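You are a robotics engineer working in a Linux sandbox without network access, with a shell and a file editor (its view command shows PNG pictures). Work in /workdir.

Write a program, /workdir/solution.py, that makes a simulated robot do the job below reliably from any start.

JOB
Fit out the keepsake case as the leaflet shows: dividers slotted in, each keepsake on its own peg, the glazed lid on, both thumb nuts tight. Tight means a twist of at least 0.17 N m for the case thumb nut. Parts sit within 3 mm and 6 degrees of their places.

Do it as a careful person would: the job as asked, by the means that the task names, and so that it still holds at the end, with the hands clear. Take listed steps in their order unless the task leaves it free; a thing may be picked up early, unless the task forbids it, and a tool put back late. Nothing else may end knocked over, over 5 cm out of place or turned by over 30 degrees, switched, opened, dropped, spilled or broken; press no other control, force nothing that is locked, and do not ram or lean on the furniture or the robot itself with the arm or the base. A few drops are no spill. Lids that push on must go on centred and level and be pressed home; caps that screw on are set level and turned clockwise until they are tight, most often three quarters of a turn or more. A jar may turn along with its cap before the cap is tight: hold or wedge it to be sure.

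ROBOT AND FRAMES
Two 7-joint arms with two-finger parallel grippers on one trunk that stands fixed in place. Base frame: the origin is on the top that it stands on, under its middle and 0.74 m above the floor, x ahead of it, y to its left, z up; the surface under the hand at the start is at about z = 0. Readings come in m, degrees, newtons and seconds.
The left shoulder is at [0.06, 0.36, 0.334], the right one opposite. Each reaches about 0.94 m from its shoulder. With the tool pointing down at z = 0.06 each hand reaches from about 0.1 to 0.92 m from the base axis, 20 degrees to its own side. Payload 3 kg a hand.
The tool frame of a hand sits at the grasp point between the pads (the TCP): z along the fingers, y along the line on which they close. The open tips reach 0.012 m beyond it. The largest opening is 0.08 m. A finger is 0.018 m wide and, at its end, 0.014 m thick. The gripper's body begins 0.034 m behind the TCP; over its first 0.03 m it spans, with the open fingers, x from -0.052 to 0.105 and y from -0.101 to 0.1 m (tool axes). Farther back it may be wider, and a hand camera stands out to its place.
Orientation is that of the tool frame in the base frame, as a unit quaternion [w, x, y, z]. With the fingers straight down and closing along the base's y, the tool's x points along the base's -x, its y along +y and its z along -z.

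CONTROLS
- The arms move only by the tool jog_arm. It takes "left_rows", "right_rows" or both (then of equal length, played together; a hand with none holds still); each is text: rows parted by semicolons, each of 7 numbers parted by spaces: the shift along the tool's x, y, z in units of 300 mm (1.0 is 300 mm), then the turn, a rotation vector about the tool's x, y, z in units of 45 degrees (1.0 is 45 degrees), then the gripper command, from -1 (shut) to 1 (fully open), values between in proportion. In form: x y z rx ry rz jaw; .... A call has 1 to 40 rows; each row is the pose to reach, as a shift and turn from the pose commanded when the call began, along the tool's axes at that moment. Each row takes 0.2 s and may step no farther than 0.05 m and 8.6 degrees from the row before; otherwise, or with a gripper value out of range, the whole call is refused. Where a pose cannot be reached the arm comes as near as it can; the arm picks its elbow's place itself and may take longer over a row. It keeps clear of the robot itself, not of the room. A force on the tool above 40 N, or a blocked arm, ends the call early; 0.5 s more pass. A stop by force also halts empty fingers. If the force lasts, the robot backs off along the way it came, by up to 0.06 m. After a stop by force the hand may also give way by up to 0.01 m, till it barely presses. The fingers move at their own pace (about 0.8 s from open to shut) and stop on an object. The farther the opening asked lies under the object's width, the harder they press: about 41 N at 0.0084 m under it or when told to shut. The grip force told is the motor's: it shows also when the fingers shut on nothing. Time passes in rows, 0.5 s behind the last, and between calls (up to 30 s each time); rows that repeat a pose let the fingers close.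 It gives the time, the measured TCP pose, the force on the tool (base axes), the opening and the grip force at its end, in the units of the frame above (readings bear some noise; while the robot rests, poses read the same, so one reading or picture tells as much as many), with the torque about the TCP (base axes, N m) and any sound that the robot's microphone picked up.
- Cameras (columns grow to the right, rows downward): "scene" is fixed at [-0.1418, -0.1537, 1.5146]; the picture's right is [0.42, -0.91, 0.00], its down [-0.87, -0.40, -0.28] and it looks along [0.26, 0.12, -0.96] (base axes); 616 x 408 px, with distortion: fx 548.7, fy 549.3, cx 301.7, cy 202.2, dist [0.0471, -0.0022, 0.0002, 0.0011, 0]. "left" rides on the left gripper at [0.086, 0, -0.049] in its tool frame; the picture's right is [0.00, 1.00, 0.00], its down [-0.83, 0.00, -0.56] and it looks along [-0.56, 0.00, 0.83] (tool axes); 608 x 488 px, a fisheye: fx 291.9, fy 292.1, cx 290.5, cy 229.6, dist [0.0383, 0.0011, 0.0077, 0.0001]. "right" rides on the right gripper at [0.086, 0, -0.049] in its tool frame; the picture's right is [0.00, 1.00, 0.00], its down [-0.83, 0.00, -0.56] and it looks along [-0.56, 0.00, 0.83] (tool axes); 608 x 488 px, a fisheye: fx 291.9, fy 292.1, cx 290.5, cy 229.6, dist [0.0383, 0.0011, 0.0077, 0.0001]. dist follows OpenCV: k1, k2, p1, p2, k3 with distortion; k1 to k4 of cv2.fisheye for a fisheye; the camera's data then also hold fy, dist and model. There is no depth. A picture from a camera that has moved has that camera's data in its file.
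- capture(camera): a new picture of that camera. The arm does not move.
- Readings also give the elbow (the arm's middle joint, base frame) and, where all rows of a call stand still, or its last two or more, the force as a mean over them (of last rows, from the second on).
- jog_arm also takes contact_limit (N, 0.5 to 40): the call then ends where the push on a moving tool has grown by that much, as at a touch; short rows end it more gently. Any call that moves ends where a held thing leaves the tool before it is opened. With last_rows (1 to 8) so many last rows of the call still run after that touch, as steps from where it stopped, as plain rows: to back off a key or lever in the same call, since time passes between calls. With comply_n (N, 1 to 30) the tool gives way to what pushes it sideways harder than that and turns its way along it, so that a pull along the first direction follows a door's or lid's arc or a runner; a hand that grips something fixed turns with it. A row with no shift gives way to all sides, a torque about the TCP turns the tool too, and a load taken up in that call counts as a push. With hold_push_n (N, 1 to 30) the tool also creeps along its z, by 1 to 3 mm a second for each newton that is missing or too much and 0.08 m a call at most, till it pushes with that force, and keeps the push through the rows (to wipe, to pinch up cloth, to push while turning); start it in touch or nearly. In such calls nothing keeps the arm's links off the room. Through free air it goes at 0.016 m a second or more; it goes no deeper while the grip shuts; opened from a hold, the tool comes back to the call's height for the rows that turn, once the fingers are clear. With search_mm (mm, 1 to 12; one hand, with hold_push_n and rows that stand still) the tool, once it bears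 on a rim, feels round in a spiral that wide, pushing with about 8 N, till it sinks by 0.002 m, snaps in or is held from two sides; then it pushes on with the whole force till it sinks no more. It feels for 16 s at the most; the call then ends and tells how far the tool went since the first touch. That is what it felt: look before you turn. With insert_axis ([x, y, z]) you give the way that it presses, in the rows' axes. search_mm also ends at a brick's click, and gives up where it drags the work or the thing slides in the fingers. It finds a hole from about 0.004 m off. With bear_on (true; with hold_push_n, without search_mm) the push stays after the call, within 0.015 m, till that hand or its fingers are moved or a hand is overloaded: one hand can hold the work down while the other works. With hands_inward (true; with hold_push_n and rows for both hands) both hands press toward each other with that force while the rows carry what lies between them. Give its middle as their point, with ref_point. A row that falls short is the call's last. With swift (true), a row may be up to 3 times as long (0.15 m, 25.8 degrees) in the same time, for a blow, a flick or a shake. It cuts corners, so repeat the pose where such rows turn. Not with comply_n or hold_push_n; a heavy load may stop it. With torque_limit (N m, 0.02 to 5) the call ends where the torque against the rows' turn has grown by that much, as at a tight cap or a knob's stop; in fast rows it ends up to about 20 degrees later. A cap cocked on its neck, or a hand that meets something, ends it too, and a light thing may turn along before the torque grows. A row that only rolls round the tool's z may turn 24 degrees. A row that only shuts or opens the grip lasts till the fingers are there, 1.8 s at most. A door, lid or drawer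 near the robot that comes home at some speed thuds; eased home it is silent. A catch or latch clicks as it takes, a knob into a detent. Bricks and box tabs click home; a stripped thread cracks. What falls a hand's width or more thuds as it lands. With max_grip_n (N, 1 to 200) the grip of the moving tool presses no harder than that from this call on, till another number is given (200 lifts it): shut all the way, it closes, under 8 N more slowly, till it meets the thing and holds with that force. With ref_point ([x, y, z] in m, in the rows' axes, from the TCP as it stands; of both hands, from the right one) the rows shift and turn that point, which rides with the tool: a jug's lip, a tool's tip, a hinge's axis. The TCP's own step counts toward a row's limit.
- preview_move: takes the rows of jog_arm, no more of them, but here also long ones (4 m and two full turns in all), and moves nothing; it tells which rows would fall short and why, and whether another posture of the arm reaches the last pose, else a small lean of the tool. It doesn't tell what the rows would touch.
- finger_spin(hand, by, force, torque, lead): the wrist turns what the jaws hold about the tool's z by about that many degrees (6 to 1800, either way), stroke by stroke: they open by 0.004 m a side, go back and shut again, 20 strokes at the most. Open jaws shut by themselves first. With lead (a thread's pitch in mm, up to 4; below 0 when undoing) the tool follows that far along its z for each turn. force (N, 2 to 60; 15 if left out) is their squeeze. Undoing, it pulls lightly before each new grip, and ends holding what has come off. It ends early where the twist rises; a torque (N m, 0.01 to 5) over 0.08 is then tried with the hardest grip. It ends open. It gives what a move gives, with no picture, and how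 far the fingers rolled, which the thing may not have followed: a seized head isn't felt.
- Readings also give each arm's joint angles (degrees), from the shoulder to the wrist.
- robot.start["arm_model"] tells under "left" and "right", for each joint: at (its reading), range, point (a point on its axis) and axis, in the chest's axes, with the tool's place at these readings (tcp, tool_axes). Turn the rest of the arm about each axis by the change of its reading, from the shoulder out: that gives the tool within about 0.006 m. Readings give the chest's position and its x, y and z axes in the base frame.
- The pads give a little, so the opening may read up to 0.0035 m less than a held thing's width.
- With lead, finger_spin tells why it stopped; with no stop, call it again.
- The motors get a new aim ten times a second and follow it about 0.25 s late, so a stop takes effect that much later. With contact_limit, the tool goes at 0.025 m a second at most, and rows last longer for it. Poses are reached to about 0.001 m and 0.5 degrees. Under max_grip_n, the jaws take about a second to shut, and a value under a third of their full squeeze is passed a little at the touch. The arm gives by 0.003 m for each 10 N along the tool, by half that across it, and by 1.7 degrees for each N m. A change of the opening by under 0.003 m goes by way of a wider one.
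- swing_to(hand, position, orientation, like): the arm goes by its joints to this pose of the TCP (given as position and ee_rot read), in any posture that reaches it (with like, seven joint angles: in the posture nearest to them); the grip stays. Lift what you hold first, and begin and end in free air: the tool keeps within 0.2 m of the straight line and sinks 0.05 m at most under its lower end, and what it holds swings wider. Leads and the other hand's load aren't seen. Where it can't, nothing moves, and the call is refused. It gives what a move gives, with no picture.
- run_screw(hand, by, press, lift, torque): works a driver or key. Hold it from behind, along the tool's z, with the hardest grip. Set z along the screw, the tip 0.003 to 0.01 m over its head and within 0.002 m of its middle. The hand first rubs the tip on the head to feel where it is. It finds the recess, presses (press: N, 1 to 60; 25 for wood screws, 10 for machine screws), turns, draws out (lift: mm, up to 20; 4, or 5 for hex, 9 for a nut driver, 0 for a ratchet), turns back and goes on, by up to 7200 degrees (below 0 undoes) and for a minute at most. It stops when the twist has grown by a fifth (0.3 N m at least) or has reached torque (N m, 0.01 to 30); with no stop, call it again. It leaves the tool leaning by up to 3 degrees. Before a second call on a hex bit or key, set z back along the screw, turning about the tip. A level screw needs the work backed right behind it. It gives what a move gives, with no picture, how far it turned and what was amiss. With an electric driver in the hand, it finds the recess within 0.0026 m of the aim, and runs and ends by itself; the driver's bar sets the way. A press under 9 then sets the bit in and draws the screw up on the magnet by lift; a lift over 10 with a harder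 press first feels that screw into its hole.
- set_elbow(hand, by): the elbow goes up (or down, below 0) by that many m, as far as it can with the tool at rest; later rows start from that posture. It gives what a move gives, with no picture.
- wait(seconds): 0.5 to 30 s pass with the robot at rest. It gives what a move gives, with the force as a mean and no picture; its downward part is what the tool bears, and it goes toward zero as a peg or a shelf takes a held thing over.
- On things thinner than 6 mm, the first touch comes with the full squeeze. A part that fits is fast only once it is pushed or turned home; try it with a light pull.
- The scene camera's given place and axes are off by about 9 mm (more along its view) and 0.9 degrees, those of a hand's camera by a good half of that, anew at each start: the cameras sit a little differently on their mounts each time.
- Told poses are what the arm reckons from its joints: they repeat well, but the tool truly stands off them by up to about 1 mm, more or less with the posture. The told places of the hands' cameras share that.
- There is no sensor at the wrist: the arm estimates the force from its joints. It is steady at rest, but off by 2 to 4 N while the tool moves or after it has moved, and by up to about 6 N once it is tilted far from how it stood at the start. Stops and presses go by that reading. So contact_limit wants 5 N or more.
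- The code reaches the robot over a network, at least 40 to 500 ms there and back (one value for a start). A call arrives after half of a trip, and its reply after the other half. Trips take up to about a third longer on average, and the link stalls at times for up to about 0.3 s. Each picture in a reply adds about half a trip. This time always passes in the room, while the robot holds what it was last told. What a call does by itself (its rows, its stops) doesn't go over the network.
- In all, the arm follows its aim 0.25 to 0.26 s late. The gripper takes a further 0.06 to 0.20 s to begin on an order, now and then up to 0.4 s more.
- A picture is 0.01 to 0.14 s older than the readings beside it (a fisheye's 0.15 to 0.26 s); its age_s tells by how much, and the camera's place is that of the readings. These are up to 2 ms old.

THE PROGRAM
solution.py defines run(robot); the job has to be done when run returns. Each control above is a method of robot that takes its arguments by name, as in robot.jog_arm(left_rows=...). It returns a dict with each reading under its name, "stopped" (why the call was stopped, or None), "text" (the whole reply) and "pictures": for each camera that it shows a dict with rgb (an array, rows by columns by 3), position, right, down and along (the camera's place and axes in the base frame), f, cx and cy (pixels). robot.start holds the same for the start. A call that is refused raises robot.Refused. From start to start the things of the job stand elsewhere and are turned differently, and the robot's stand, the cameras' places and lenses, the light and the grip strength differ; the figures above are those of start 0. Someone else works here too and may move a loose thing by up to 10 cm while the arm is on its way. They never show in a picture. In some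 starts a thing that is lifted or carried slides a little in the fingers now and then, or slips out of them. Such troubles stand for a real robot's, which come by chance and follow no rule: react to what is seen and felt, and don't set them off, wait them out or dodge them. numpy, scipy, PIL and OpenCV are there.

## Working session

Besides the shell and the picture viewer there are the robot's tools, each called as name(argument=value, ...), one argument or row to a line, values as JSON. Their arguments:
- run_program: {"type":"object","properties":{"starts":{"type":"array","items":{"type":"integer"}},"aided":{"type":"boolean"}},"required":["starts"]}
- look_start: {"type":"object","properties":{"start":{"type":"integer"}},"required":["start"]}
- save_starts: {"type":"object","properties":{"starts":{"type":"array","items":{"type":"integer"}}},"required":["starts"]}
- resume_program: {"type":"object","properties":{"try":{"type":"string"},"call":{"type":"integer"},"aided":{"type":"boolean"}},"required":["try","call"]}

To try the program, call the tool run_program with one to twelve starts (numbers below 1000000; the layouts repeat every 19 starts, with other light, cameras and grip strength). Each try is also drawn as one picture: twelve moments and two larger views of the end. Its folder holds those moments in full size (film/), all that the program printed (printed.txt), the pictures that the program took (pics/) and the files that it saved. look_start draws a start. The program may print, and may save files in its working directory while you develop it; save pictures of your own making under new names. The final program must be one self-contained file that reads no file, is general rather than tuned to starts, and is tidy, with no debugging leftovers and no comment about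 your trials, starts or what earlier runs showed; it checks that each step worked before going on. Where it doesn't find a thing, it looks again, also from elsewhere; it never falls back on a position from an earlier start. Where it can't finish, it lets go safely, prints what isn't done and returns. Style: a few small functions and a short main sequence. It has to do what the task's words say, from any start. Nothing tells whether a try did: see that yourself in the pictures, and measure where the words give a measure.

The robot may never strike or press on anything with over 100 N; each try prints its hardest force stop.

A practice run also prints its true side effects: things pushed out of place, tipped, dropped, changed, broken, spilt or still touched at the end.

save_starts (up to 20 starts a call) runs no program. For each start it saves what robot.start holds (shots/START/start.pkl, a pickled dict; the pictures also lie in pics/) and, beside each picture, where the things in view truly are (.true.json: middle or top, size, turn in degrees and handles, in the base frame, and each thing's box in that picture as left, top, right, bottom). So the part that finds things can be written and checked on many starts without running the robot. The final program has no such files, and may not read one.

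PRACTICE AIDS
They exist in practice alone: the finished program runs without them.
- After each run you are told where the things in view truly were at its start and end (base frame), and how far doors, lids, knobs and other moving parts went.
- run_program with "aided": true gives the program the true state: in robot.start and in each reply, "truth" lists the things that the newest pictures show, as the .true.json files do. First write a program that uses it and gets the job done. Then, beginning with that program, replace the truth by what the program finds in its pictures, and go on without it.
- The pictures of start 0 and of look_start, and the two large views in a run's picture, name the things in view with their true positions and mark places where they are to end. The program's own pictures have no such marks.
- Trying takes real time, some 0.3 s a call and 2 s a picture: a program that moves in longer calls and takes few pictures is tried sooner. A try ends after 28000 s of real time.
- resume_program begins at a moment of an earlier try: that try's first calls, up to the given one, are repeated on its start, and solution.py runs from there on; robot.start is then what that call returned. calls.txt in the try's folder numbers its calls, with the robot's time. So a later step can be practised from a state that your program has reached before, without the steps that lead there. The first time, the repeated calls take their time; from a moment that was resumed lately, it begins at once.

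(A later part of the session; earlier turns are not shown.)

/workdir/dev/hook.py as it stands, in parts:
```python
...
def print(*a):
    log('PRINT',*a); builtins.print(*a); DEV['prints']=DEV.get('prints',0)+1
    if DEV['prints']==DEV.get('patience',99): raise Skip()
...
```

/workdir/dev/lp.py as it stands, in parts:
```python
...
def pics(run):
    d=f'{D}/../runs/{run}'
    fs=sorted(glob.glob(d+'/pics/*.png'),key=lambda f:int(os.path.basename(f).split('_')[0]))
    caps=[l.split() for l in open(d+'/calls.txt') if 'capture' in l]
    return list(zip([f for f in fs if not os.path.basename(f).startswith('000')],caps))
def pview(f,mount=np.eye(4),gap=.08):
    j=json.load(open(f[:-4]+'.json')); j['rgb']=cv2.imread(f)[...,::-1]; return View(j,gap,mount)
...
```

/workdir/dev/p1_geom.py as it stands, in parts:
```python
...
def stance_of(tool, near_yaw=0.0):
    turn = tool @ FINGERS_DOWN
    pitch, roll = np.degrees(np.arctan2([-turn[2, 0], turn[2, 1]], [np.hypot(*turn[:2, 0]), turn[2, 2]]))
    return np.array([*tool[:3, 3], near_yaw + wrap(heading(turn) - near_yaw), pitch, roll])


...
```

```bash
cd /workdir/dev; cat p3_find.py; cat hook.py; cat lp.py
```

```text
# ---------------------------------------------------------------- finding things by their paint

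PAINTS = {
    "mat": [(105, 116, 119)],
    "pale wood": [(180, 157, 125), (128, 113, 92)],
    "cork": [(170, 134, 91), (115, 85, 52)],
    "brass": [(140, 112, 48), (190, 187, 125)],
    "brown": [(66, 48, 37)],
    "black": [(36, 37, 39), (70, 73, 80)],
    "white": [(172, 171, 167)],
    "red": [(130, 43, 42), (168, 100, 96), (172, 140, 135)],
    "blue": [(80, 123, 163)],
    "violet": [(139, 112, 158)],
}
LOOKALIKES = {"cork": "pale wood", "black": "brown"}
BARE = len(PAINTS)
GRID = 0.004
TABLE = np.stack(np.meshgrid(np.arange(-0.04, 0.76, GRID), np.arange(-0.5, 0.74, GRID), indexing="ij"), axis=-1)
Find = namedtuple("Find", "gain share pose")


def tone(rgb):
    """Brightness, redness and blueness, in units of how much they vary on one paint."""
    return np.log(np.float32(rgb) + 10) @ np.float32([[1.1, 20, 0], [1.1, -20, -20], [1.1, 0, 20]])


def balanced(image):
    """The picture's tones, freed of the light and colour cast that show on the mat and the table."""
    tones = tone(cv2.GaussianBlur(image, (0, 0), 0.8))
    off = tones[::8, ::8, None] - tone([PAINTS["mat"][0], PAINTS["pale wood"][0]])
    cast = 0 * off[:, :, 0]
    for leeway in (2.0, 1.3, 1.0):
        weights = np.exp(-0.6 * np.sum(((off - cast[:, :, None]) / [leeway, 1, 1]) ** 2, axis=-1, keepdims=True))
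        sums = [gaussian_filter(each.sum(2), (5, 5, 0)) + 0.2 * each.mean((0, 1, 2)) for each in (weights * off, weights)]
        cast = sums[0] / (sums[1] + 1e-9)
    return tones - cv2.resize(np.float32(cast), tones.shape[1::-1])


class Sight:
    """How much each pixel of a view speaks for each paint rather than for bare ground (-1 to 1), and for BARE ground."""

    def __init__(self, view, known, mat=None):
        self.view, tones = view, balanced(view.image)
        odds = np.stack([sum((1 + np.sum((tones - shade) ** 2, axis=-1) / 8) ** -6 for shade in tone(shades))
                         for shades in PAINTS.values()], axis=-1)
        odds /= odds.sum(-1, keepdims=True)
        bare = odds[..., :2].sum(-1, keepdims=True)
        self.votes = np.float16(np.dstack([odds - bare, bare]))
        self.votes[..., :2] += odds[..., :2]
        for paint, passes_for in LOOKALIKES.items():
            self.votes[..., list(PAINTS).index(paint)] += 0.7 * odds[..., list(PAINTS).index(passes_for)]
        self.open = np.ones(tones.shape[:2], np.uint8)
        if mat is not None:
            outline = apply(mat, SPOKES / np.abs(SPOKES).max(1, keepdims=True) * (MAT.halves[0] - 5 * MM) + MAT_Z * UP)
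            on_mat = cv2.fillPoly(0 * self.open, [np.int32(view.project(outline))], 1)
            self.votes[..., 1] *= on_mat
        for shape, pose in known:
            self.cover(shape, pose)

    def cover(self, shape, pose):
        """Silence the pixels that a known thing takes up."""
        pixels = self.view.project(apply(pose, shape.skin()))
        pixels = pixels[np.linalg.norm(pixels - self.view.centre, axis=1) < 1.4 * self.view.focal[0]]
        if len(pixels):
            cv2.fillConvexPoly(self.open, cv2.convexHull(np.int32(pixels.round())), 0)

    def vote(self, points, paints):
        """The votes for paints at points, and whether there are any."""
        pixels = np.int32(self.view.project(points) + 0.5)
        index = np.ravel_multi_index((pixels[..., 1], pixels[..., 0]), self.open.shape, mode="clip")
        counted = self.open.take(index)
        return np.float32(self.votes.take(index * (BARE + 1) + paints)) * counted, counted


class Kind:
    """A shape with its telling coats, each (paint, from and to which height), and the way to handle it; sizes in mm.

    It is gripped at the height hold (lying: at waist) by one of its handles (x, y, yaw, pitch, roll). It meets its
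    seat at the height entry, may go in with one of the leans, and is in when it has come down to home.
    """

    def __init__(self, name, shape, *coats, role="keepsake", hold=0, waist=0, handles=((0, 0),), gap=None, force=20,
                 entry=7.5, home=4.5, leans=(0,)):
        self.name, self.shape, self.coats, self.role, self.force, self.leans = name, shape, coats, role, force, leans
        self.round = isinstance(shape, Turned)
        self.turns = range(0, 360, 15 if self.round else 180)
        self.middle, self.skin = frame(z=shape.height / 2), shape.skin()
        self.hold, self.waist, self.entry, self.home = hold * MM, waist * MM, entry * MM, home * MM
        self.hover = self.entry + (0.042 if role == "keepsake" else 0.009)
        self.handles = [frame(x * MM, y * MM, self.hold, *angles) @ FINGERS_DOWN for x, y, *angles in handles]
        self.gap = gap * MM if gap else 2 * shape.radius + 0.01
        self.steady = min(25, 0.6 * np.degrees(np.arctan2(shape.radii[0], 0.43 * shape.height))) if self.round else 16

    @cached_property
    def surface(self):
        """Points spread evenly over the surface, their normals and their paints."""
        step = MM if self.round else 2 * MM
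        axes = [np.arange(low - 1.7 * step, high + 2 * step, step) for low, high in zip(self.skin.min(0), self.skin.max(0))]
        points = np.stack(np.meshgrid(*axes, indexing="ij"), axis=-1)
        distance = self.shape.distance(points)
        slope = np.stack(np.gradient(distance, step), axis=-1)
        depth = distance / (np.linalg.norm(slope, axis=-1) + 1e-9)
        near = np.abs(depth) < step / 2
        normals = unit(slope[near])
        points, paints = points[near] - depth[near][:, None] * normals, np.full(len(normals), -1)
        for paint, *span in self.coats:
            low, high = span or (-np.inf, np.inf)
            paints[(low < points[:, 2] / MM) & (points[:, 2] / MM < high)] = list(PAINTS).index(paint)
        picked = np.random.default_rng(0).permutation(np.flatnonzero(paints >= 0))[:300]
        return points[picked], normals[picked], paints[picked]


def likeness(kind, poses, sights):
    """For poses near each other: the net share of a thing's surface that shows its paint, and its share of what is seen."""
    points, normals, paints = kind.surface
    turns = poses[:, :3, :3].transpose(0, 2, 1)
    points, normals = points @ turns + poses[:, None, :3, 3], normals @ turns
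    gain, area, looks = np.zeros(len(poses)), 0, 1
    for sight in sights:
        seen = sight.view.sees(points[0])
        if seen.any():
            facing = np.maximum(0, normals[:, seen] @ unit(sight.view.camera[:3, 3] - poses[:, :3, 3])[..., None])[..., 0]
            votes, counted = sight.vote(points[:, seen], paints[seen])
            gain += np.sum(facing * votes, axis=1)
            area += np.sum(facing * counted, axis=1)
            looks += counted[0].sum() / len(seen)
    return gain / (looks * len(paints)), gain / (area + 0.03 * len(paints))


def settled(kind, poses, ground):
    """Poses let down until they touch the ground."""
    skin = kind.skin if kind.round else kind.surface[0]
    points = skin @ poses[:, :3, :3].transpose(0, 2, 1) + poses[:, None, :3, 3]
    poses[:, 2, 3] -= np.min(points[..., 2] - ground(points), axis=1)
    return poses


def climb(kind, seeds, sights, ground, turns):
    """The best pose near the seeds, by keeping the best of ever smaller random changes."""
    chance, poses = np.random.default_rng(0), np.array(seeds)
    for spread in np.geomspace(1, 0.15, 8):
        tries = poses[chance.integers(len(poses), size=100)] @ kind.middle
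        change = Rotation.from_rotvec(chance.normal(size=(100, 3)) * turns * spread, degrees=True)
        tries[:, :3, :3] = change.as_matrix() @ tries[:, :3, :3]
        tries[:, :2, 3] += chance.normal(size=(100, 2)) * 5 * MM * spread
        poses = settled(kind, np.concatenate([poses, tries @ inverse(kind.middle)]), ground)
        gain, share = likeness(kind, poses, sights)
        best = np.argsort(-gain)[:6]
        found, poses = Find(gain[best[0]], share[best[0]], poses[best[0]]), poses[best]
    return found


def on_edge(spot, ground):
    """Whether a small thing at spot may lean on the mat's edge."""
    return np.ptp(ground(spot[:3, 3] + 0.02 * SPOKES)) > 0


def rough_poses(kind, spot, sights, ground):
    """The ways in which a thing may rest with its middle at about spot; the first is upright."""
    def tipped(yaws, pitch):
        return [frame(*spot[:3, 3], yaw, pitch) @ inverse(kind.middle) for yaw in yaws]

    if not kind.round:
        uneven = np.ptp(ground(apply(spot, kind.skin))) > 0
        return [climb(kind, [spot @ inverse(kind.middle)], sights, ground, (0.5 * uneven, 0.5 * uneven, 3))]
    found = [climb(kind, tipped([0], 0), sights, ground, 0)]
    if found[0].share > -0.55:
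        spot = found[0].pose @ kind.middle
        found.append(climb(kind, tipped(range(0, 360, 20), 92), sights, ground, (3, 3, 12)))
        found.append(climb(kind, tipped([heading(found[1].pose, 2) + 180], 92), sights, ground, (3, 3, 8)))
        if kind.role == "keepsake":
            found.append(climb(kind, tipped([0], 180), sights, ground, 0))
        if on_edge(spot, ground):
            found.append(climb(kind, tipped(range(0, 360, 20), 25), sights, ground, (6, 6, 12)))
    return found


def likely_spots(kind, sights):
    """Frames for a thing's middle where the table, seen from above, shows its paints in its outline; best first."""
    height = kind.shape.height / 2 if kind.round else kind.shape.height - 3 * MM
    points = np.dstack([TABLE, np.full(TABLE.shape[:2], MAT_Z + height)])
    total, looks = 0, 1
    for sight in sights:
        seen = sight.view.sees(points)
        votes, counted = zip(*(sight.vote(points, paint) for paint in set(kind.surface[2])))
        total, looks = total + seen * np.max(votes, axis=0), looks + seen * counted[0]
    half = int(np.linalg.norm(kind.skin, axis=1).max() / GRID) + 6
    patch = np.dstack([*np.mgrid[-half:half + 1, -half:half + 1] * GRID, np.full((2 * half + 1,) * 2, height)])
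    yaws, fits = [0] if kind.round else range(-180, 0, 3), []
    for yaw in yaws:
        distance = kind.shape.distance(apply(frame(yaw=-yaw), patch))
        inside, around = distance < 3 * MM, (distance > 0.012) & (distance < 0.022)
        fits.append(cv2.filter2D(np.float32(total / looks), -1, inside / inside.sum() - around / around.sum()))
    best = np.max(fits, axis=0)
    for peak in sorted(zip(*np.nonzero(best == cv2.dilate(best, np.ones((9, 9))))), key=lambda peak: -best[peak]):
        yield frame(*TABLE[peak], MAT_Z + kind.shape.height / 2, yaws[np.argmax([each[peak] for each in fits])])


def on_table(spot, sights):
    """Whether it is mostly bare table or mat that shows round a spot."""
    ring = np.r_[spot[:2, 3], MAT_Z] + 0.035 * SPOKES
    votes, counted = np.hstack([sight.vote(ring[sight.view.sees(ring)], BARE) for sight in sights]).sum(1)
    return votes > 0.5 * counted


def sharpen(kind, pose, views, in_front):
    """A resting thing's pose, fitted to its edges."""
    if kind.round:
        shift, turn = ((2.5, 2.5, 0.4), (0.05, 0.05, 0.01)) if lean(pose) < 1 else (1.5, (3, 3, 0.01))
    else:
        shift, turn = (3, 3, 0.4), (0.05, 0.05, 1.5) if lean(pose) < 0.5 else (1, 1, 1.5)
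    return fit(kind.shape, pose, views, shift, turn, in_front=in_front, about=kind.shape.height / 2)


def overhang(kind, pose, sights):
    """How far a divider's wood seems to go on beyond its ends, from -1 to 1."""
    beyond = kind.shape.halves[0, 0] + 0.012
    return max(likeness(STUB, (pose @ frame(side * beyond))[None], sights)[1][0] for side in (-1, 1))


def examine(kind, spot, sights, ground, in_front):
    """The pose near spot that paint and edges bear out best, with its merit; no pose if there is none."""
    rough, found = rough_poses(kind, spot, sights, ground), [(0, None)]
    for each in rough:
        if each.share > 0.15 and each.gain > 0.6 * max(other.gain for other in rough):
            sharp = sharpen(kind, each.pose, [sight.view for sight in sights], in_front)
            merit = each.gain * each.share * sharp.support ** 4 * (1.6 if each is rough[0] else 1)
            if kind.role == "divider":
                merit *= 1 - overhang(kind, sharp.pose, sights)
            found.append((merit * (sharp.support > 0.45), sharp.pose))
    return max(found, key=lambda each: each[0])


STUB = Kind("stub", Block((0, 0, 14, 4, 8, 26)), ("pale wood",), gap=24)
AS_DIVIDER = {"role": "divider", "hold": 26, "gap": 24, "force": 200, "entry": 41, "home": 9}
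KINDS = {kind.name: kind for kind in [
    Kind("case", CASE, ("black",), ("white", 7.5, 8.5), role="ground", gap=80),
    Kind("mat", MAT, ("mat",), role="ground", gap=80),
    Kind("long divider", LONG_DIVIDER, ("pale wood",), handles=[(17, 0), (-17, 0)], **AS_DIVIDER),
    Kind("short divider", SHORT_DIVIDER, ("pale wood",), handles=[(22, 0), (-22, 0), (-34, 0), (-30, 0, 0, -15)], **AS_DIVIDER),
    Kind("lid", LID, ("cork",), role="lid", hold=17.5, handles=[(0, 66), (0, 66, 180)], gap=36, force=200, entry=24),
    Kind("urchin shell", SHAPES["urchin shell"], ("violet",), hold=21, waist=10, home=5,
         handles=[(0, -1.5, 0, 0, 7), (0, 1.5, 0, 0, -7)]),
    Kind("pine cone", SHAPES["pine cone"], ("brown",), hold=25, waist=19),
    Kind("thread reel", SHAPES["thread reel"], ("red", 3.4, 28.6), ("red", 31.8, 33), hold=33, waist=25),
    Kind("table bell", SHAPES["table bell"], ("brass",), hold=33, waist=15),
    Kind("bottle cork", SHAPES["bottle cork"], ("cork",), hold=33, waist=25),
    Kind("chess pawn", SHAPES["chess pawn"], ("black",), hold=32, waist=30.5),
    Kind("toy lighthouse", SHAPES["toy lighthouse"], ("red", 8, 13), ("red", 31.5, 39), hold=31, waist=26),
    Kind("painted egg", SHAPES["painted egg"], ("blue",), hold=26, waist=17, leans=(0, -3.5, 3.5)),
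    Kind("thumb nut", SHAPES["thumb nut"], ("brass",), role="nut", hold=15.5, waist=7.5, force=40, entry=8, home=10),
]}


# ---------------------------------------------------------------- DEV ONLY
import pickle, time, traceback, builtins, resource
np.set_printoptions(precision=4, suppress=True, linewidth=250)
def P(T): return np.r_[T[:3,3]*1000,Rotation.from_matrix(T[:3,:3]).as_euler('ZYX',degrees=True)].round(1).tolist()
def mm(v): return (v*[1e3,1e3,1e3,1,1,1]).round(1).tolist()
TN={'case':'keepsake case','lid':'glazed case lid','thumb nut':'case thumb nut'}
LOG=open('log.txt','w',buffering=1); DEV=dict(fits=[],states=[],loads=[],depth=0)
def log(*a): builtins.print('#%d t%.0f'%(DEV['spy'].n,DEV['spy'].last['time_s']),*a,file=LOG)
class Abort(BaseException): pass
class Skip(BaseException): pass
def print(*a):
    log('PRINT',*a); builtins.print(*a); DEV['prints']=DEV.get('prints',0)+1
    if DEV['prints']==DEV.get('patience',99): raise Skip()
class Spy:
    def __init__(s, robot):
        s.r=robot; s.start=robot.start; s.Refused=robot.Refused; s.n=0; s.shots={}; s.last=robot.start; s.truth={}; DEV['spy']=s; s.note(robot.start)
    def note(s,r):
        names={t['name'] for t in r.get('truth') or []}
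        b=DEV.get('bench')
        for n in names:
            new=[t for t in r['truth'] if t['name']==n]; old=s.truth.get(n)
            if old and not (b and b.load and TN.get(b.load.name,b.load.name)==n):
                for t in new:
                    o=min(old,key=lambda o:np.linalg.norm(np.subtract(o['centre'],t['centre'])))
                    if np.linalg.norm(np.subtract(o['centre'],t['centre']))>.0025 and len(new)<=len(old) and not (b and DEV.get('part') and TN.get(DEV['part'].name,DEV['part'].name)==n and t['centre'][2]>.025 and abs(t['centre'][0]-b.case.pose[0,3])<.08): log('TRUTH-CHANGE',n,o['centre'],'->',t['centre'],'tilt',t['tilt'])
            if old and len(new)<len(old): 
                for t in new: old=sorted(old,key=lambda o:np.linalg.norm(np.subtract(o['centre'],t['centre'])))[1:]
                new=new+old
            s.truth[n]=new
    def __getattr__(s,name):
        def call(**kw):
            if s.last['time_s']>DEV.get('limit',2600): raise Abort()
            r=getattr(s.r,name)(**kw); s.n+=1
            if name=='capture':
                h=kw['camera']; c={k:v for k,v in r['pictures'][h].items() if k!='rgb'}; c.update(truth=r.get('truth'),hand=h,opening=s.last.get(h+'_opening'),call=s.n)
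                s.shots[s.n]=c; s.note(r)
            elif name!='preview_move':
                s.last=r
                extra=[l[:200] for l in r['text'].split('\n') if l.strip() and not l.startswith(('left_','right_','chest','time_s','truth','stops so far','head pan')) and 'joints allow' not in l and 'as much as was asked' not in l]
                if extra or (r['stopped'] and 'as much as was asked' not in r['stopped']): log(name,'STOP' if r['stopped'] else '',r['stopped'],extra,[round(x) for x in r[kw['hand']+'_joint angles']] if 'hand' in kw else '')
            elif 'every row is in reach' not in r: log('preview',r['text'][:160].replace('\n',' '))
            return r
        return call
def nearest_truth(name,c):
    ts=DEV['spy'].truth.get(TN.get(name,name))
    return min(ts,key=lambda t:np.linalg.norm(np.subtract(t['centre'],c))) if ts else None
def terr(thing,pose=None):
    pose=thing.pose if pose is None else pose
    if pose is None: return 'NONE '+str([(t['centre'],t['tilt']) for t in DEV['spy'].truth.get(TN.get(thing.name,thing.name),[])])
    c=(pose@thing.kind.middle)[:3,3]; t=nearest_truth(thing.name,c)
    if t is None: return 'at %s tilt %d'%((c*1e3).round().tolist(),lean(pose))
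    e=(c-t['centre'])*1e3; bad=np.linalg.norm(e[:2])>6 or abs(lean(pose)-t['tilt'])>15
    return '%sat %s err %s tilt %d/%d'%('BAD ' if bad else '',(c*1e3).round().tolist(),e.round(1).tolist(),lean(pose),t['tilt'])
def state(b):
    return dict(call=DEV['spy'].n,arm=b.arm.side,mounts=[a.mount for a in b.arms],gaps=[a.gap for a in b.arms],case=b.case.pose,mat=b.mat,parts=[(p.pose,p.seated) for p in b.parts],fix=[(('leaflet' if s is LEAFLET else 'holder'),p) for s,p in b.fixtures[3:]])
def dump(): pickle.dump(dict(shots=DEV['spy'].shots,states=DEV['states'],loads=DEV['loads']),open('meta.pkl','wb'))
def watch(name,after=None,before=None,owner=None):
    old=getattr(owner,name) if owner else globals()[name]
    def new(*a,**k):
        n=len(DEV['fits']); pre=before(*a) if before else None
        try: r=old(*a,**k)
        except Trouble as e:
            log(name,'TROUBLE',e,' '.join(DEV['fits'][n:][-12:])); raise
        if after:
            m=after(r,pre,*a)
            if m is not None: log(name,m,'|',' '.join(DEV['fits'][n:][-12:]))
        return r
    setattr(owner,name,new) if owner else globals().__setitem__(name,new)
_fit=fit
def fit(*a,**k):
    r=_fit(*a,**k); DEV['fits'].append('%s%.2f/%d'%('' if lean(r.pose)<3 else '%d:'%lean(r.pose),r.support,r.count)); DEV['fit']=r; return r
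def pre_install(b,p):
    DEV['part']=p; DEV['states'].append(state(b)); dump(); log('=====',p.name,'cpu %.0f'%time.process_time())
def pre_load(b):
    DEV['loads'].append((DEV['spy'].n+2,b.load.name,b.in_hand)); return b.in_hand
def held(b): return str(P(FINGERS_DOWN@b.in_hand))+' '+terr(b.load,b.arm.tool@b.in_hand)
watch('spin',lambda r,_,b,p,n,by,f,tq: 'tq %s over seat %.1f case %s'%(tq,(r[0][2,3]-p.pose[2,3])*1e3,P(b.case.pose)[:2]))
watch('search',lambda r,_,b,t,*s: t.name+' '+terr(t))
watch('calibrate',lambda r,_,b,v: '%s mount %s case %s'%(b.arm.side,P(b.arm.mount),P(b.case.pose)))
watch('install',None,pre_install)
_install=install
def install(b,p):
    if b.parts.index(p) not in DEV.get('subset',range(15)): return
    DEV['prints']=0
    try: _install(b,p)
    except Skip:
        log('SKIP',p.name); DEV['prints']=-99; free_hand(b)
watch('approach',lambda r,_,b,p: '%s %s direct %s'%(b.arm.side,mm(b.arm.stance(p.pose@r[0])),r[1]))
watch('look_closer',lambda r,_,b,p: terr(p)+' doubtful %s'%p.doubtful)
watch('close_in',lambda r,_,b,p,g: terr(p))
watch('goes_in',lambda r,_,*a: 'MISS' if not r else None)
watch('take',lambda r,_,b,p: 'width %.1f in hand %s'%(b.width*1e3,P(FINGERS_DOWN@b.in_hand)))
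watch('look_at_load',lambda r,pre,b: 'change %s %s'%(P(inverse(pre)@b.in_hand),terr(b.load,b.arm.tool@b.in_hand)),pre_load)
watch('take_aim',lambda r,_,b,p: 'goal %s case %s %s'%(mm(r),P(b.case.pose)[:4],(nearest_truth('case',np.zeros(3)) or {}).get('centre')))
watch('lower',lambda r,_,a,s,*k: 'left %.1f lag %s F %s'%(r*1e3,mm(a.at-s)[:4],DEV['spy'].last[a.side+'_contact_force']+DEV['spy'].last[a.side+'_wrist_torque']),owner=Arm)
watch('set_down',lambda r,p,b: terr(p),lambda b:b.load)
watch('check_seat',lambda r,_,b,p: terr(p)+' fit '+str(P(inverse(p.pose)@DEV['fit'].pose))+' sup %.2f'%DEV['fit'].support)
watch('draw_aside',lambda r,pre,b: str(mm(b.arm.at-pre)),lambda b:b.arm.at)
watch('tighten',lambda r,_,b,p: str(DEV['spy'].truth.get('case thumb nut')))
def J(arm): return [round(x) for x in DEV['spy'].last[arm.side+'_joint angles']]
watch('tuck',lambda r,pre,a: None if abs(J(a)[0]-40)<15 and abs(pre[2])<70 else '%s %s -> %s'%(a.side,pre,J(a)),lambda a: J(a),owner=Arm)
watch('make_out',lambda r,_,b,v: 'mat %s case %s'%(P(b.mat),P(b.case.pose)))
_Bench=Bench
class Bench(_Bench):
    def __init__(s,*a): super().__init__(*a); DEV['bench']=s
_run=run
def run(robot):
    robot=Spy(robot)
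    try: globals().get('main',_run)(robot)
    except Abort: builtins.print('DEV ABORT')
    except Exception: builtins.print(traceback.format_exc()); log(traceback.format_exc())
    log('END cpu %.0f rss %.0f MB'%(time.process_time(),resource.getrusage(resource.RUSAGE_SELF).ru_maxrss/1e3)); dump()
"""lp.py RUN N : last N pictures of a tidy run with tool stances"""
from devlib import *
def pics(run):
    d=f'{D}/../runs/{run}'
    fs=sorted(glob.glob(d+'/pics/*.png'),key=lambda f:int(os.path.basename(f).split('_')[0]))
    caps=[l.split() for l in open(d+'/calls.txt') if 'capture' in l]
    return list(zip([f for f in fs if not os.path.basename(f).startswith('000')],caps))
def pview(f,mount=np.eye(4),gap=.08):
    j=json.load(open(f[:-4]+'.json')); j['rgb']=cv2.imread(f)[...,::-1]; return View(j,gap,mount)
if __name__=='__main__':
    for f,c in pics(sys.argv[1])[-int(sys.argv[2]):]:
        v=pview(f); print(os.path.basename(f)[:-4],'#'+c[0],c[1],np.round(stance_of(v.tool)*[1e3,1e3,1e3,1,1,1]).astype(int).tolist(),end='; ')
```

```bash
cd /workdir/runs; ls | tail -15; cat 036_start1025/printed.txt | tail -30; tail -50 036_start1025/calls.txt | cut -c1-160; echo; cat 036_start1024/printed.txt | tail; sed -n 630,665p 036_start1024/calls.txt | cut -c1-160
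```

```text
035_start1016
035_start1017
035_start1018
036_start1019
036_start1020
036_start1021
036_start1022
036_start1023
036_start1024
036_start1025
036_start52004
036_start52007
036_start52010
036_start52015
036_start52019
thumb nut: it is not where it was
thumb nut: no hand finds room to get there
No look from there: no hand finds room to get there
thumb nut: no hand finds room to get there
No look from there: no hand finds room to get there
thumb nut: no hand finds room to get there
No look from there: no hand finds room to get there
No look from there: no hand finds room to get there
No look from there: no hand finds room to get there
thumb nut: no hand finds room to get there
Stopped: the thumb nut could not be put in its place
Not done: thumb nut
951 1913.4 s jog_arm
952 1914.9 s wait
953 1915.3 s capture
954 1922.0 s jog_arm
955 1923.2 s swing_to
956 1923.7 s preview_move
957 1927.7 s jog_arm
958 1929.1 s wait
959 1929.6 s capture
960 1930.3 s preview_move
961 1934.5 s jog_arm
962 1936.0 s wait
963 1936.4 s capture
964 1937.2 s preview_move
965 1941.1 s jog_arm
966 1942.6 s wait
967 1943.0 s capture
968 1943.8 s preview_move
969 1948.3 s jog_arm
970 1949.8 s wait
971 1950.3 s capture
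972 1954.7 s preview_move
973 1959.3 s jog_arm
974 1960.8 s wait
975 1961.2 s capture
976 1962.0 s preview_move
977 1964.2 s jog_arm
978 1965.6 s wait
979 1966.1 s capture
980 1966.8 s preview_move
981 1969.2 s jog_arm
982 1970.6 s wait
983 1971.1 s capture
984 1980.4 s jog_arm
985 1982.6 s jog_arm
986 1984.1 s swing_to
987 1984.6 s preview_move
988 1986.6 s jog_arm
989 1988.1 s wait
990 1988.6 s capture
991 1989.3 s preview_move
992 1991.9 s jog_arm
993 1993.4 s wait
994 1993.8 s capture
995 1994.6 s preview_move
996 1996.8 s jog_arm
997 1998.2 s wait
998 1998.7 s capture
999 2014.3 s jog_arm
1000 2015.6 s swing_to

toy lighthouse: it slipped out of the fingers
thumb nut: the right hand did not get through
Stopped: the thumb nut could not be put in its place
Not done: thumb nut
630 1301.0 s preview_move
631 1302.5 s wait
632 1303.0 s capture
633 1304.8 s jog_arm
634 1313.9 s jog_arm
635 1317.9 s jog_arm
636 1320.2 s jog_arm
637 1322.0 s jog_arm
638 1323.7 s jog_arm
639 1325.8 s jog_arm
640 1327.3 s wait
641 1327.8 s capture
642 1337.4 s jog_arm
643 1338.8 s swing_to
644 1339.4 s preview_move
645 1340.0 s preview_move
646 1340.6 s preview_move
647 1349.8 s jog_arm
648 1351.8 s jog_arm
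649 1353.3 s wait
650 1355.3 s jog_arm
651 1365.3 s jog_arm
652 1366.8 s jog_arm
653 1369.8 s swing_to
654 1370.4 s preview_move
655 1379.4 s jog_arm
656 1382.5 s jog_arm
657 1384.0 s wait
658 1384.5 s capture
659 1385.5 s preview_move
660 1386.2 s preview_move
661 1391.9 s jog_arm
662 1393.4 s wait
663 1393.9 s capture
664 1394.8 s preview_move
665 1398.5 s jog_arm
```

```bash
cd /workdir/runs; for d in 035_* 036_*; do echo "$d L$(( ${d#*start} % 19 )): $(cat $d/printed.txt | tr '\n' '|' | cut -c1-260)"; done; grep -l TRUTH-CHANGE */log.txt | while read f; do echo $f; grep TRUTH-CHANGE $f | cut -c1-170 | head -4; done | tail -90
```

```text
035_start1007 L0: The case is fitted out.|
035_start1008 L1: chess pawn: no hand finds room to get there|thumb nut: no hand finds room to get there|The hand does not come free: it slipped out of the fingers|The case is fitted out.|
035_start1009 L2: The case is fitted out.|
035_start1010 L3: The case is fitted out.|
035_start1011 L4: The case is fitted out.|
035_start1012 L5: table bell: it slipped out of the fingers|The case is fitted out.|
035_start1013 L6: thumb nut: it does not go in|The case is fitted out.|
035_start1014 L7: urchin shell: it is not where it was|The case is fitted out.|
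035_start1015 L8: The case is fitted out.|
035_start1016 L9: bottle cork: it slipped out of the fingers|bottle cork: the right hand did not get through|lid: it slipped out of the fingers|The case is fitted out.|
035_start1017 L10: painted egg: it is not where it was|The case is fitted out.|
035_start1018 L11: thumb nut: the left hand did not get through|The case is fitted out.|
036_start1019 L12: The case is fitted out.|
036_start1020 L13: The case is fitted out.|
036_start1021 L14: The case is fitted out.|
036_start1022 L15: table bell: it is not where it was|The case is fitted out.|
036_start1023 L16: pine cone: it is not where it was|The case is fitted out.|
036_start1024 L17: toy lighthouse: it slipped out of the fingers|thumb nut: the right hand did not get through|Stopped: the thumb nut could not be put in its place|Not done: thumb nut|
036_start1025 L18: thumb nut: it is not where it was|thumb nut: no hand finds room to get there|No look from there: no hand finds room to get there|thumb nut: no hand finds room to get there|No look from there: no hand finds room to get there|thumb nut: no hand finds room to get
036_start52004 L1: chess pawn: no hand finds room to get there|The case is fitted out.|
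036_start52007 L4: The case is fitted out.|
036_start52010 L7: pine cone: it does not show in the fingers as it should|The case is fitted out.|
036_start52015 L12: The case is fitted out.|
036_start52019 L16: The case is fitted out.|
#533 t894 TRUTH-CHANGE chess pawn [0.32, -0.14, 0.019] -> [0.318, -0.12, 0.028] tilt 0
029_start62/log.txt
#214 t382 TRUTH-CHANGE urchin shell [0.092, -0.218, 0.011] -> [0.22, -0.08, 0.02] tilt 0
#336 t584 TRUTH-CHANGE table bell [0.613, -0.175, 0.018] -> [0.239, -0.08, 0.027] tilt 0
#597 t1161 TRUTH-CHANGE case thumb nut [0.406, -0.02, 0.08] -> [0.36, -0.123, 0.014] tilt 0
029_start63/log.txt
#362 t573 TRUTH-CHANGE chess pawn [0.58, -0.029, 0.019] -> [0.221, 0.0, 0.028] tilt 0
#553 t870 TRUTH-CHANGE case thumb nut [0.288, -0.142, 0.011] -> [0.38, 0.0, 0.014] tilt 0
#598 t1143 TRUTH-CHANGE urchin shell [0.456, 0.291, 0.028] -> [0.457, 0.288, 0.028] tilt 0
#644 t1238 TRUTH-CHANGE chess pawn [0.391, 0.231, 0.036] -> [0.388, 0.231, 0.036] tilt 0
029_start65/log.txt
#195 t326 TRUTH-CHANGE short divider [0.406, 0.003, 0.03] -> [0.351, -0.144, 0.022] tilt 0
#228 t384 TRUTH-CHANGE short divider [0.406, 0.003, 0.03] -> [0.252, -0.185, 0.022] tilt 0
#261 t437 TRUTH-CHANGE short divider [0.406, 0.003, 0.03] -> [0.252, -0.185, 0.022] tilt 0
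#294 t504 TRUTH-CHANGE short divider [0.406, 0.003, 0.03] -> [0.253, -0.184, 0.022] tilt 0
029_start66/log.txt
#315 t547 TRUTH-CHANGE chess pawn [0.3, 0.037, 0.028] -> [0.28, -0.026, 0.028] tilt 0
#356 t610 TRUTH-CHANGE bottle cork [0.148, -0.033, 0.013] -> [0.222, -0.021, 0.022] tilt 82
#393 t686 TRUTH-CHANGE bottle cork [0.222, -0.021, 0.022] -> [0.222, 0.017, 0.027] tilt 0
#770 t1552 TRUTH-CHANGE case thumb nut [0.4, 0.08, 0.08] -> [0.22, 0.001, 0.014] tilt 0
029_start70/log.txt
#258 t403 TRUTH-CHANGE urchin shell [0.436, 0.257, 0.076] -> [0.261, -0.019, 0.02] tilt 0
029_start72/log.txt
#267 t519 TRUTH-CHANGE pine cone [0.204, -0.317, 0.011] -> [0.209, -0.185, 0.021] tilt 103
#346 t677 TRUTH-CHANGE pine cone [0.209, -0.185, 0.021] -> [0.258, -0.14, 0.028] tilt 0
#408 t792 TRUTH-CHANGE thread reel [0.132, -0.249, 0.025] -> [0.221, -0.12, 0.025] tilt 0
#796 t1668 TRUTH-CHANGE keepsake case [0.351, 0.066, 0.046] -> [0.349, 0.068, 0.046] tilt 0
029_start74/log.txt
#310 t472 TRUTH-CHANGE bottle cork [0.577, -0.054, 0.018] -> [0.625, -0.1, 0.018] tilt 0
#600 t922 TRUTH-CHANGE case thumb nut [0.21, -0.113, 0.014] -> [0.32, 0.001, 0.014] tilt 0
#683 t1327 TRUTH-CHANGE bottle cork [0.374, 0.306, 0.035] -> [0.371, 0.314, 0.035] tilt 0
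#683 t1327 TRUTH-CHANGE table bell [0.436, 0.12, 0.035] -> [0.435, 0.129, 0.035] tilt 0
032_start59/log.txt
#396 t647 TRUTH-CHANGE chess pawn [0.439, -0.267, 0.01] -> [0.282, -0.281, 0.019] tilt 0
#437 t725 TRUTH-CHANGE keepsake case [0.406, 0.113, 0.046] -> [0.403, 0.114, 0.046] tilt 0
#437 t725 TRUTH-CHANGE long divider [0.406, 0.113, 0.03] -> [0.403, 0.113, 0.03] tilt 0
#437 t725 TRUTH-CHANGE pine cone [0.437, 0.144, 0.036] -> [0.434, 0.145, 0.036] tilt 0
032_start61/log.txt
#245 t402 TRUTH-CHANGE urchin shell [0.429, 0.211, 0.076] -> [0.34, -0.08, 0.02] tilt 0
#404 t690 TRUTH-CHANGE thread reel [0.609, -0.151, 0.016] -> [0.479, -0.124, 0.025] tilt 0
#562 t949 TRUTH-CHANGE chess pawn [0.126, -0.012, 0.01] -> [0.461, -0.12, 0.019] tilt 99
#599 t1017 TRUTH-CHANGE chess pawn [0.461, -0.12, 0.019] -> [0.241, -0.101, 0.028] tilt 0
032_start64/log.txt
#195 t389 TRUTH-CHANGE urchin shell [0.589, -0.084, 0.011] -> [0.604, -0.169, 0.011] tilt 0
#272 t527 TRUTH-CHANGE urchin shell [0.437, 0.306, 0.077] -> [0.257, -0.018, 0.02] tilt 0
#377 t725 TRUTH-CHANGE urchin shell [0.436, 0.303, 0.076] -> [0.361, 0.002, 0.02] tilt 0
#474 t913 TRUTH-CHANGE urchin shell [0.438, 0.306, 0.077] -> [0.342, 0.001, 0.02] tilt 0
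032_start65/log.txt
#294 t501 TRUTH-CHANGE thread reel [0.272, -0.33, 0.013] -> [0.219, -0.14, 0.022] tilt 90
#330 t563 TRUTH-CHANGE thread reel [0.219, -0.14, 0.022] -> [0.221, -0.024, 0.025] tilt 0
#459 t730 TRUTH-CHANGE short divider [0.406, 0.127, 0.03] -> [0.403, 0.127, 0.03] tilt 0
#502 t810 TRUTH-CHANGE toy lighthouse [0.553, -0.254, 0.011] -> [0.361, -0.221, 0.02] tilt 92
032_start70/log.txt
#251 t395 TRUTH-CHANGE pine cone [0.059, 0.061, 0.019] -> [0.058, 0.118, 0.019] tilt 0
#618 t927 TRUTH-CHANGE case thumb nut [0.165, -0.217, 0.005] -> [0.42, -0.06, 0.014] tilt 0
#712 t1213 TRUTH-CHANGE toy lighthouse [0.373, 0.131, 0.036] -> [0.37, 0.136, 0.036] tilt 0
#712 t1213 TRUTH-CHANGE painted egg [0.374, 0.069, 0.034] -> [0.372, 0.074, 0.034] tilt 0
032_start76/log.txt
#567 t1078 TRUTH-CHANGE painted egg [0.373, 0.022, 0.034] -> [0.367, 0.022, 0.034] tilt 0
032_start86/log.txt
#518 t810 TRUTH-CHANGE case thumb nut [0.307, -0.01, 0.014] -> [0.421, -0.019, 0.014] tilt 0
#636 t1224 TRUTH-CHANGE urchin shell [0.435, 0.306, 0.028] -> [0.434, 0.312, 0.028] tilt 0
#636 t1224 TRUTH-CHANGE long divider [0.403, 0.213, 0.03] -> [0.403, 0.219, 0.03] tilt 0
#636 t1224 TRUTH-CHANGE table bell [0.433, 0.12, 0.035] -> [0.433, 0.126, 0.035] tilt 0
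032_start87/log.txt
#105 t179 TRUTH-CHANGE long divider [0.406, 0.215, 0.07] -> [0.299, 0.0, 0.022] tilt 0
#225 t361 TRUTH-CHANGE short divider [0.407, 0.151, 0.03] -> [0.358, -0.002, 0.022] tilt 0
#388 t618 TRUTH-CHANGE table bell [0.19, 0.11, 0.027] -> [0.203, 0.116, 0.027] tilt 0
032_start88/log.txt
#290 t505 TRUTH-CHANGE thread reel [0.131, -0.063, 0.016] -> [0.093, 0.024, 0.016] tilt 0
032_start90/log.txt
#282 t532 TRUTH-CHANGE table bell [0.382, -0.166, 0.018] -> [0.326, -0.237, 0.018] tilt 0
032_start92/log.txt
#211 t401 TRUTH-CHANGE urchin shell [0.605, -0.175, 0.011] -> [0.3, -0.041, 0.02] tilt 0
#394 t682 TRUTH-CHANGE table bell [0.205, -0.283, 0.018] -> [0.203, -0.364, 0.018] tilt 0
#435 t753 TRUTH-CHANGE table bell [0.203, -0.364, 0.018] -> [0.241, -0.082, 0.027] tilt 0
#740 t1446 TRUTH-CHANGE chess pawn [0.395, 0.114, 0.036] -> [0.394, 0.118, 0.036] tilt 0
033_start76/log.txt
#316 t560 TRUTH-CHANGE keepsake case [0.407, 0.114, 0.046] -> [0.411, 0.12, 0.046] tilt 0
#316 t560 TRUTH-CHANGE short divider [0.406, 0.177, 0.03] -> [0.412, 0.182, 0.03] tilt 0
#316 t560 TRUTH-CHANGE long divider [0.406, 0.115, 0.03] -> [0.411, 0.12, 0.03] tilt 0
034_start61/log.txt
#103 t178 TRUTH-CHANGE long divider [0.401, 0.117, 0.079] -> [0.38, -0.101, 0.022] tilt 0
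#103 t178 TRUTH-CHANGE keepsake case [0.4, 0.117, 0.046] -> [0.4, 0.12, 0.046] tilt 0
034_start70/log.txt
#105 t188 TRUTH-CHANGE long divider [0.407, 0.165, 0.079] -> [0.261, -0.061, 0.022] tilt 0
034_start86/log.txt
#221 t340 TRUTH-CHANGE case thumb nut [0.307, -0.01, 0.014] -> [0.38, 0.001, 0.014] tilt 0
034_start94/log.txt
#95 t186 TRUTH-CHANGE keepsake case [0.407, 0.015, 0.046] -> [0.409, 0.018, 0.046] tilt 0
```

```bash
cd /workdir/dev; cat mksub.py h1.py mk.sh; ls ../runs/036_start1024 ../runs/036_start1024/film; export OMP_NUM_THREADS=1; python lp.py 036_start1024 60
```

```text
"""mksub.py OUT limit patience n:i,j,k ... : dev add-on that lets each layout do only some parts"""
import json,sys
sig={}
for n in range(19):
    d=json.load(open(f'/workdir/shots/{n}/pics/000_scene.true.json')); ts=d if isinstance(d,list) else d['things']
    sig[n]={t['name']:t['centre'][:2] for t in ts if t['name'] in ('keepsake case','pine cone','painted egg','chess pawn','urchin shell','glazed case lid')}
sub={int(a.split(':')[0]):[int(i) for i in a.split(':')[1].split(',')] for a in sys.argv[4:]}
open(sys.argv[1],'w').write(f'''

SIG={sig}
SUB={sub}
def main(robot):
    DEV['limit'],DEV['patience']={sys.argv[2]},{sys.argv[3]}
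    T={{t['name']:t['centre'][:2] for t in robot.start.get('truth') or []}}
    n=min(SIG,key=lambda n:np.mean([np.linalg.norm(np.subtract(T[k],v)) for k,v in SIG[n].items() if k in T] or [9]))
    if T and n in SUB: DEV['subset']=SUB[n]
    log('layout',n,DEV.get('subset'))
    _run(robot)
''')
from devlib import *
from f2 import Fake
TN={'case':'keepsake case','lid':'glazed case lid','thumb nut':'case thumb nut'}
def layout(n):
    d=json.load(open(f'../shots/{n}/pics/000_scene.true.json')); ts=d if isinstance(d,list) else d['things']
    T={}
    for t in ts: T.setdefault(t['name'],[]).append(t)
    b=Bench(Fake,leaflet_parts()); c=T['keepsake case'][0]
    b.place_case(frame(*c['centre'][:2],MAT_Z,wrap(c['yaw']+90,180)-90))
    ld=T['long divider'][0]['centre']; b.mat=frame(ld[0]+.058,ld[1])
    behind=b.mat@frame(.1855); b.fixtures.append((LEAFLET,behind@frame(z=.005,pitch=30))); b.walls.append((WALL,behind))
    for p in b.parts:
        l=T.get(TN.get(p.name,p.name))
        if not l: print('missing',n,p.name); continue
        t=l.pop(0); p.truth=t
        loc=apply(inverse(b.mat),t['centre']); out=np.abs(loc[:2])-MAT.halves[0,:2]
        yaw=t['yaw'] if t['tilt']<5 else (0 if loc[0]>0 else 180) if out[0]>out[1] else (90 if loc[1]>0 else -90)
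        p.pose=frame(*t['centre'],yaw,t['tilt'])@inverse(p.kind.middle)
        p.pose=settled(p.kind,p.pose[None],b.ground)[0]
    note_holders(b)
    return b
def best(b,options,arms):
    moves=[]
    for (cost,tools,plan),(arm,extra) in itertools.product(options,arms.items()):
        if extra is not None and arm.sign*stance_of(plan)[5]<-1 and abs(stance_of(plan)[4])<1 and abs(abs(stance_of(plan)[5])-7)<.1: extra=8
        st=[arm.stance(t) for t in tools]; strain=max(arm.strain(s) for s in st)
        moves.append(Move(cost+extra+strain,arm,st,plan))
    moves=sorted((m for m in moves if m.cost<50),key=lambda m:m.cost)
    return moves
def plan(b,p):
    seat=b.case.pose@p.seat
    far={arm:min(8,arm.strain(np.r_[seat[:3,3],arm.easy_yaw(seat[:3,3]),0,0])) for arm in b.arms}
    m=best(b,grip_options(b,p,upright_grips(p.kind),p.kind.gap),far)
    if m: return 'direct' if far[m[0].arm]<8 else 'handover',m
    if p.kind.round:
        m=best(b,itertools.islice(grip_options(b,p,slanted_grips(p),p.kind.gap+.006),250),dict.fromkeys(b.arms,0))
        if m: return 'slant',m
    return 'NONE',[]
if __name__=='__main__':
  for n in map(int,sys.argv[1:]):
    b=layout(n)
    for p in b.parts:
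        if p.pose is None: continue
        t0=time.time(); how,m=plan(b,p)
        if how!='direct' or m[0].cost>3.0:
            print(n,p.name,(p.pose[:2,3]*1e3).round(),'tilt %d'%lean(p.pose),how,len(m),*(['%.1f'%m[0].cost,m[0].arm.side,(m[0].stances[1]*[1e3,1e3,1e3,1,1,1]).round(), 'tilt after %d'%lean(set_down_pose(p.kind,inverse(m[0].plan))[1]@inverse(m[0].plan)) if how=='slant' else ''] if m else []),'zone %.1f'%(1e3*min(z.distance(apply(tool_frame(m[0].stances[1]),hand_points(.036))-c).min() for z,c in b.zones)) if m else '','%.1fs'%(time.time()-t0))
        p.seated=True; b.place_case(b.case.pose)
#!/bin/bash
# mk.sh test.py : build solution.py from modules + dev hook + test
cd /workdir/dev; cat p[0-9]_*.py hook.py "$@" > ../solution.py; python -c "import ast;ast.parse(open('../solution.py').read())"
../runs/036_start1024:
calls.txt
film
film.png
pics
printed.txt
solution.py

../runs/036_start1024/film:
00_0s.png
01_49s.png
02_108s.png
03_220s.png
04_340s.png
05_532s.png
06_737s.png
07_956s.png
08_1181s.png
09_1457s.png
10_1890s.png
11_2293s.png
826_left #765 1687.2 [404, 80, 94, 89, 0, -1]; 830_left #769 1757.4 [402, 79, 91, -117, -1, -1]; 835_left #773 1797.3 [401, 78, 92, 123, -1, 0]; 842_left #780 1808.1 [401, 79, 155, 123, 0, 0]; 848_left #786 1827.6 [440, 450, 300, 0, 25, 0]; 852_left #790 1833.4 [421, 150, 301, 0, 25, 0]; 856_left #794 1838.6 [301, 0, 301, -10, 35, 0]; 862_right #800 1854.6 [491, -170, 300, 0, 25, 0]; 866_right #804 1859.8 [300, -80, 300, 10, 35, 0]; 870_right #808 1864.7 [301, 120, 299, 10, 35, 0]; 874_right #812 1875.9 [539, -279, 220, 45, 0, 0]; 878_right #816 1883.0 [399, -300, 220, 0, 25, 0]; 882_right #820 1889.2 [420, 0, 219, 30, 25, 0]; 887_right #824 1896.0 [201, -80, 220, 80, 15, 0]; 893_left #830 1909.8 [359, 550, 241, 30, 25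, 0]; 897_left #834 1915.8 [520, 481, 240, 0, 0, 0]; 901_left #838 1921.3 [420, 220, 221, -30, 25, 0]; 905_left #842 1928.1 [201, 80, 221, -80, 15, 0]; 909_left #846 1943.7 [440, 449, 300, 0, 25, 0]; 913_left #850 1949.2 [420, 150, 300, 0, 25, 0]; 917_left #854 1954.6 [300, 0, 301, -10, 35, 0]; 923_right #860 1970.2 [485, -170, 298, 0, 25, 0]; 927_right #864 1975.7 [299, -82, 300, 10, 35, 0]; 931_right #868 1981.7 [299, 119, 300, 10, 35, 0]; 936_right #872 1991.9 [541, -280, 221, 45, 0, 0]; 940_right #876 1998.4 [401, -301, 220, 0, 25, 0]; 944_right #880 2004.5 [419, -1, 220, 30, 25, 0]; 948_right #884 2011.1 [200, -81, 220, 80, 15, 0]; 954_left #890 2024.7 [360, 551, 240, 30, 25, 0]; 958_left #894 2030.5 [520, 480, 240, 0, 0, 0]; 962_left #898 2036.1 [420, 221, 220, -30, 25, 0]; 966_left #902 2042.7 [199, 81, 219, -80, 15, 0]; 970_left #906 2057.6 [440, 450, 301, 0, 25, 0]; 974_left #910 2063.4 [419, 150, 299, 0, 25, 0]; 978_left #914 2068.6 [299, 0, 299, -10, 35, 0]; 984_right #920 2084.2 [491, -170, 300, 0, 25, 0]; 988_right #924 2089.5 [301, -81, 301, 10, 35, 0]; 992_right #928 2094.5 [301, 120, 301, 10, 35, 0]; 997_right #932 2105.8 [540, -279, 220, 45, 0, 0]; 1001_right #936 2113.0 [400, -300, 219, 0, 25, 0]; 1005_right #940 2119.0 [420, 0, 221, 30, 25, 0]; 1009_right #944 2125.8 [200, -80, 220, 80, 15, 0]; 1015_left #950 2139.4 [359, 550, 241, 30, 25, 0]; 1019_left #954 2145.3 [519, 480, 240, 0, 0, 0]; 1023_left #958 2151.0 [420, 220, 221, -30, 25, 0]; 1027_left #962 2157.7 [200, 80, 220, -80, 15, 0]; 1031_left #966 2172.9 [439, 450, 301, 0, 25, 0]; 1035_left #970 2178.5 [419, 150, 300, 0, 25, 0]; 1039_left #974 2184.0 [299, 1, 300, -10, 35, 0]; 1045_right #980 2202.0 [489, -170, 299, 0, 25, 0]; 1049_right #984 2207.0 [299, -81, 299, 10, 35, -1]; 1054_right #988 2212.2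 [301, 119, 300, 10, 35, 0]; 1058_right #992 2223.0 [540, -280, 220, 45, 0, 0]; 1062_right #996 2229.4 [400, -299, 220, 0, 25, 0]; 1066_right #1000 2236.2 [420, -1, 221, 30, 25, 0]; 1070_right #1004 2243.0 [200, -80, 220, 80, 15, 0]; 1076_left #1010 2256.5 [360, 550, 240, 30, 25, 0]; 1080_left #1014 2262.4 [520, 481, 241, 0, 0, 0]; 1084_left #1018 2268.8 [421, 220, 220, -30, 25, 0]; 1088_left #1022 2275.6 [201, 80, 220, -80, 15, 0]; 
```

```bash
cd /workdir/dev; export OMP_NUM_THREADS=1; python - <<'E'
from lp import *
P=pics('036_start1024')
for f,c in P:
    if 560<int(c[0])<700:
        v=pview(f); print(os.path.basename(f)[:-4],'#'+c[0],c[1],np.round(stance_of(v.tool)*[1e3,1e3,1e3,1,1,1]).astype(int).tolist())
E
sed -n 640,700p ../runs/036_start1024/calls.txt | tr '\n' ';'
```

```text
616_right #562 1166.1 [376, 182, 97, 135, 0, 0]
625_right #570 1182.7 [376, 182, 111, 135, 0, 0]
630_right #575 1189.2 [101, 204, 135, 135, 0, 0]
633_right #578 1193.8 [101, 204, 65, 135, 0, 0]
636_right #581 1199.0 [102, 204, 25, 135, 0, 0]
646_right #591 1215.2 [376, 121, 93, 135, 0, 3]
654_right #599 1231.5 [379, 124, 107, 135, 0, 4]
663_left #607 1255.8 [394, 603, 137, -49, 0, 0]
666_left #610 1260.4 [395, 604, 66, -48, 0, 0]
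669_left #613 1265.7 [395, 604, 27, -48, 0, 0]
679_left #623 1281.6 [472, 214, 109, -89, 0, 0]
688_left #632 1303.0 [471, 214, 114, -90, 0, -1]
698_left #641 1327.8 [473, 212, 143, -90, 2, -1]
716_right #658 1384.5 [59, 93, 70, 90, 20, 0]
721_right #663 1393.9 [112, 69, 90, -180, -32, 0]
725_right #667 1400.6 [69, 84, 73, -120, -15, 0]
733_right #675 1422.3 [490, -170, 300, 0, 25, 0]
737_right #679 1427.5 [300, -80, 299, 10, 35, 0]
741_right #683 1432.8 [300, 120, 300, 10, 35, 0]
748_left #690 1450.6 [439, 451, 300, 0, 25, 0]
752_left #694 1456.1 [419, 151, 300, 0, 25, 0]
757_left #698 1461.2 [299, 1, 301, -10, 35, 0]
640 1327.3 s wait;641 1327.8 s capture;642 1337.4 s jog_arm;643 1338.8 s swing_to;644 1339.4 s preview_move;645 1340.0 s preview_move;646 1340.6 s preview_move;647 1349.8 s jog_arm;648 1351.8 s jog_arm;649 1353.3 s wait;650 1355.3 s jog_arm;651 1365.3 s jog_arm;652 1366.8 s jog_arm;653 1369.8 s swing_to;654 1370.4 s preview_move;655 1379.4 s jog_arm;656 1382.5 s jog_arm;657 1384.0 s wait;658 1384.5 s capture;659 1385.5 s preview_move;660 1386.2 s preview_move;661 1391.9 s jog_arm;662 1393.4 s wait;663 1393.9 s capture;664 1394.8 s preview_move;665 1398.5 s jog_arm;666 1400.1 s wait;667 1400.6 s capture;668 1402.2 s preview_move;669 1411.3 s jog_arm;670 1414.0 s jog_arm;671 1416.1 s swing_to;672 1416.6 s preview_move;673 1420.2 s jog_arm;674 1421.8 s wait;675 1422.3 s capture;676 1423.1 s preview_move;677 1425.4 s jog_arm;678 1426.9 s wait;679 1427.5 s capture;680 1428.3 s preview_move;681 1430.7 s jog_arm;682 1432.2 s wait;683 1432.8 s capture;684 1442.2 s jog_arm;685 1444.5 s jog_arm;686 1445.8 s swing_to;687 1446.3 s preview_move;688 1448.5 s jog_arm;689 1450.0 s wait;690 1450.6 s capture;691 1451.3 s preview_move;692 1453.9 s jog_arm;693 1455.5 s wait;694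 1456.1 s capture;695 1456.8 s preview_move;696 1459.2 s jog_arm;697 1460.7 s wait;698 1461.2 s capture;699 1465.5 s preview_move;700 1472.3 s jog_arm;
```

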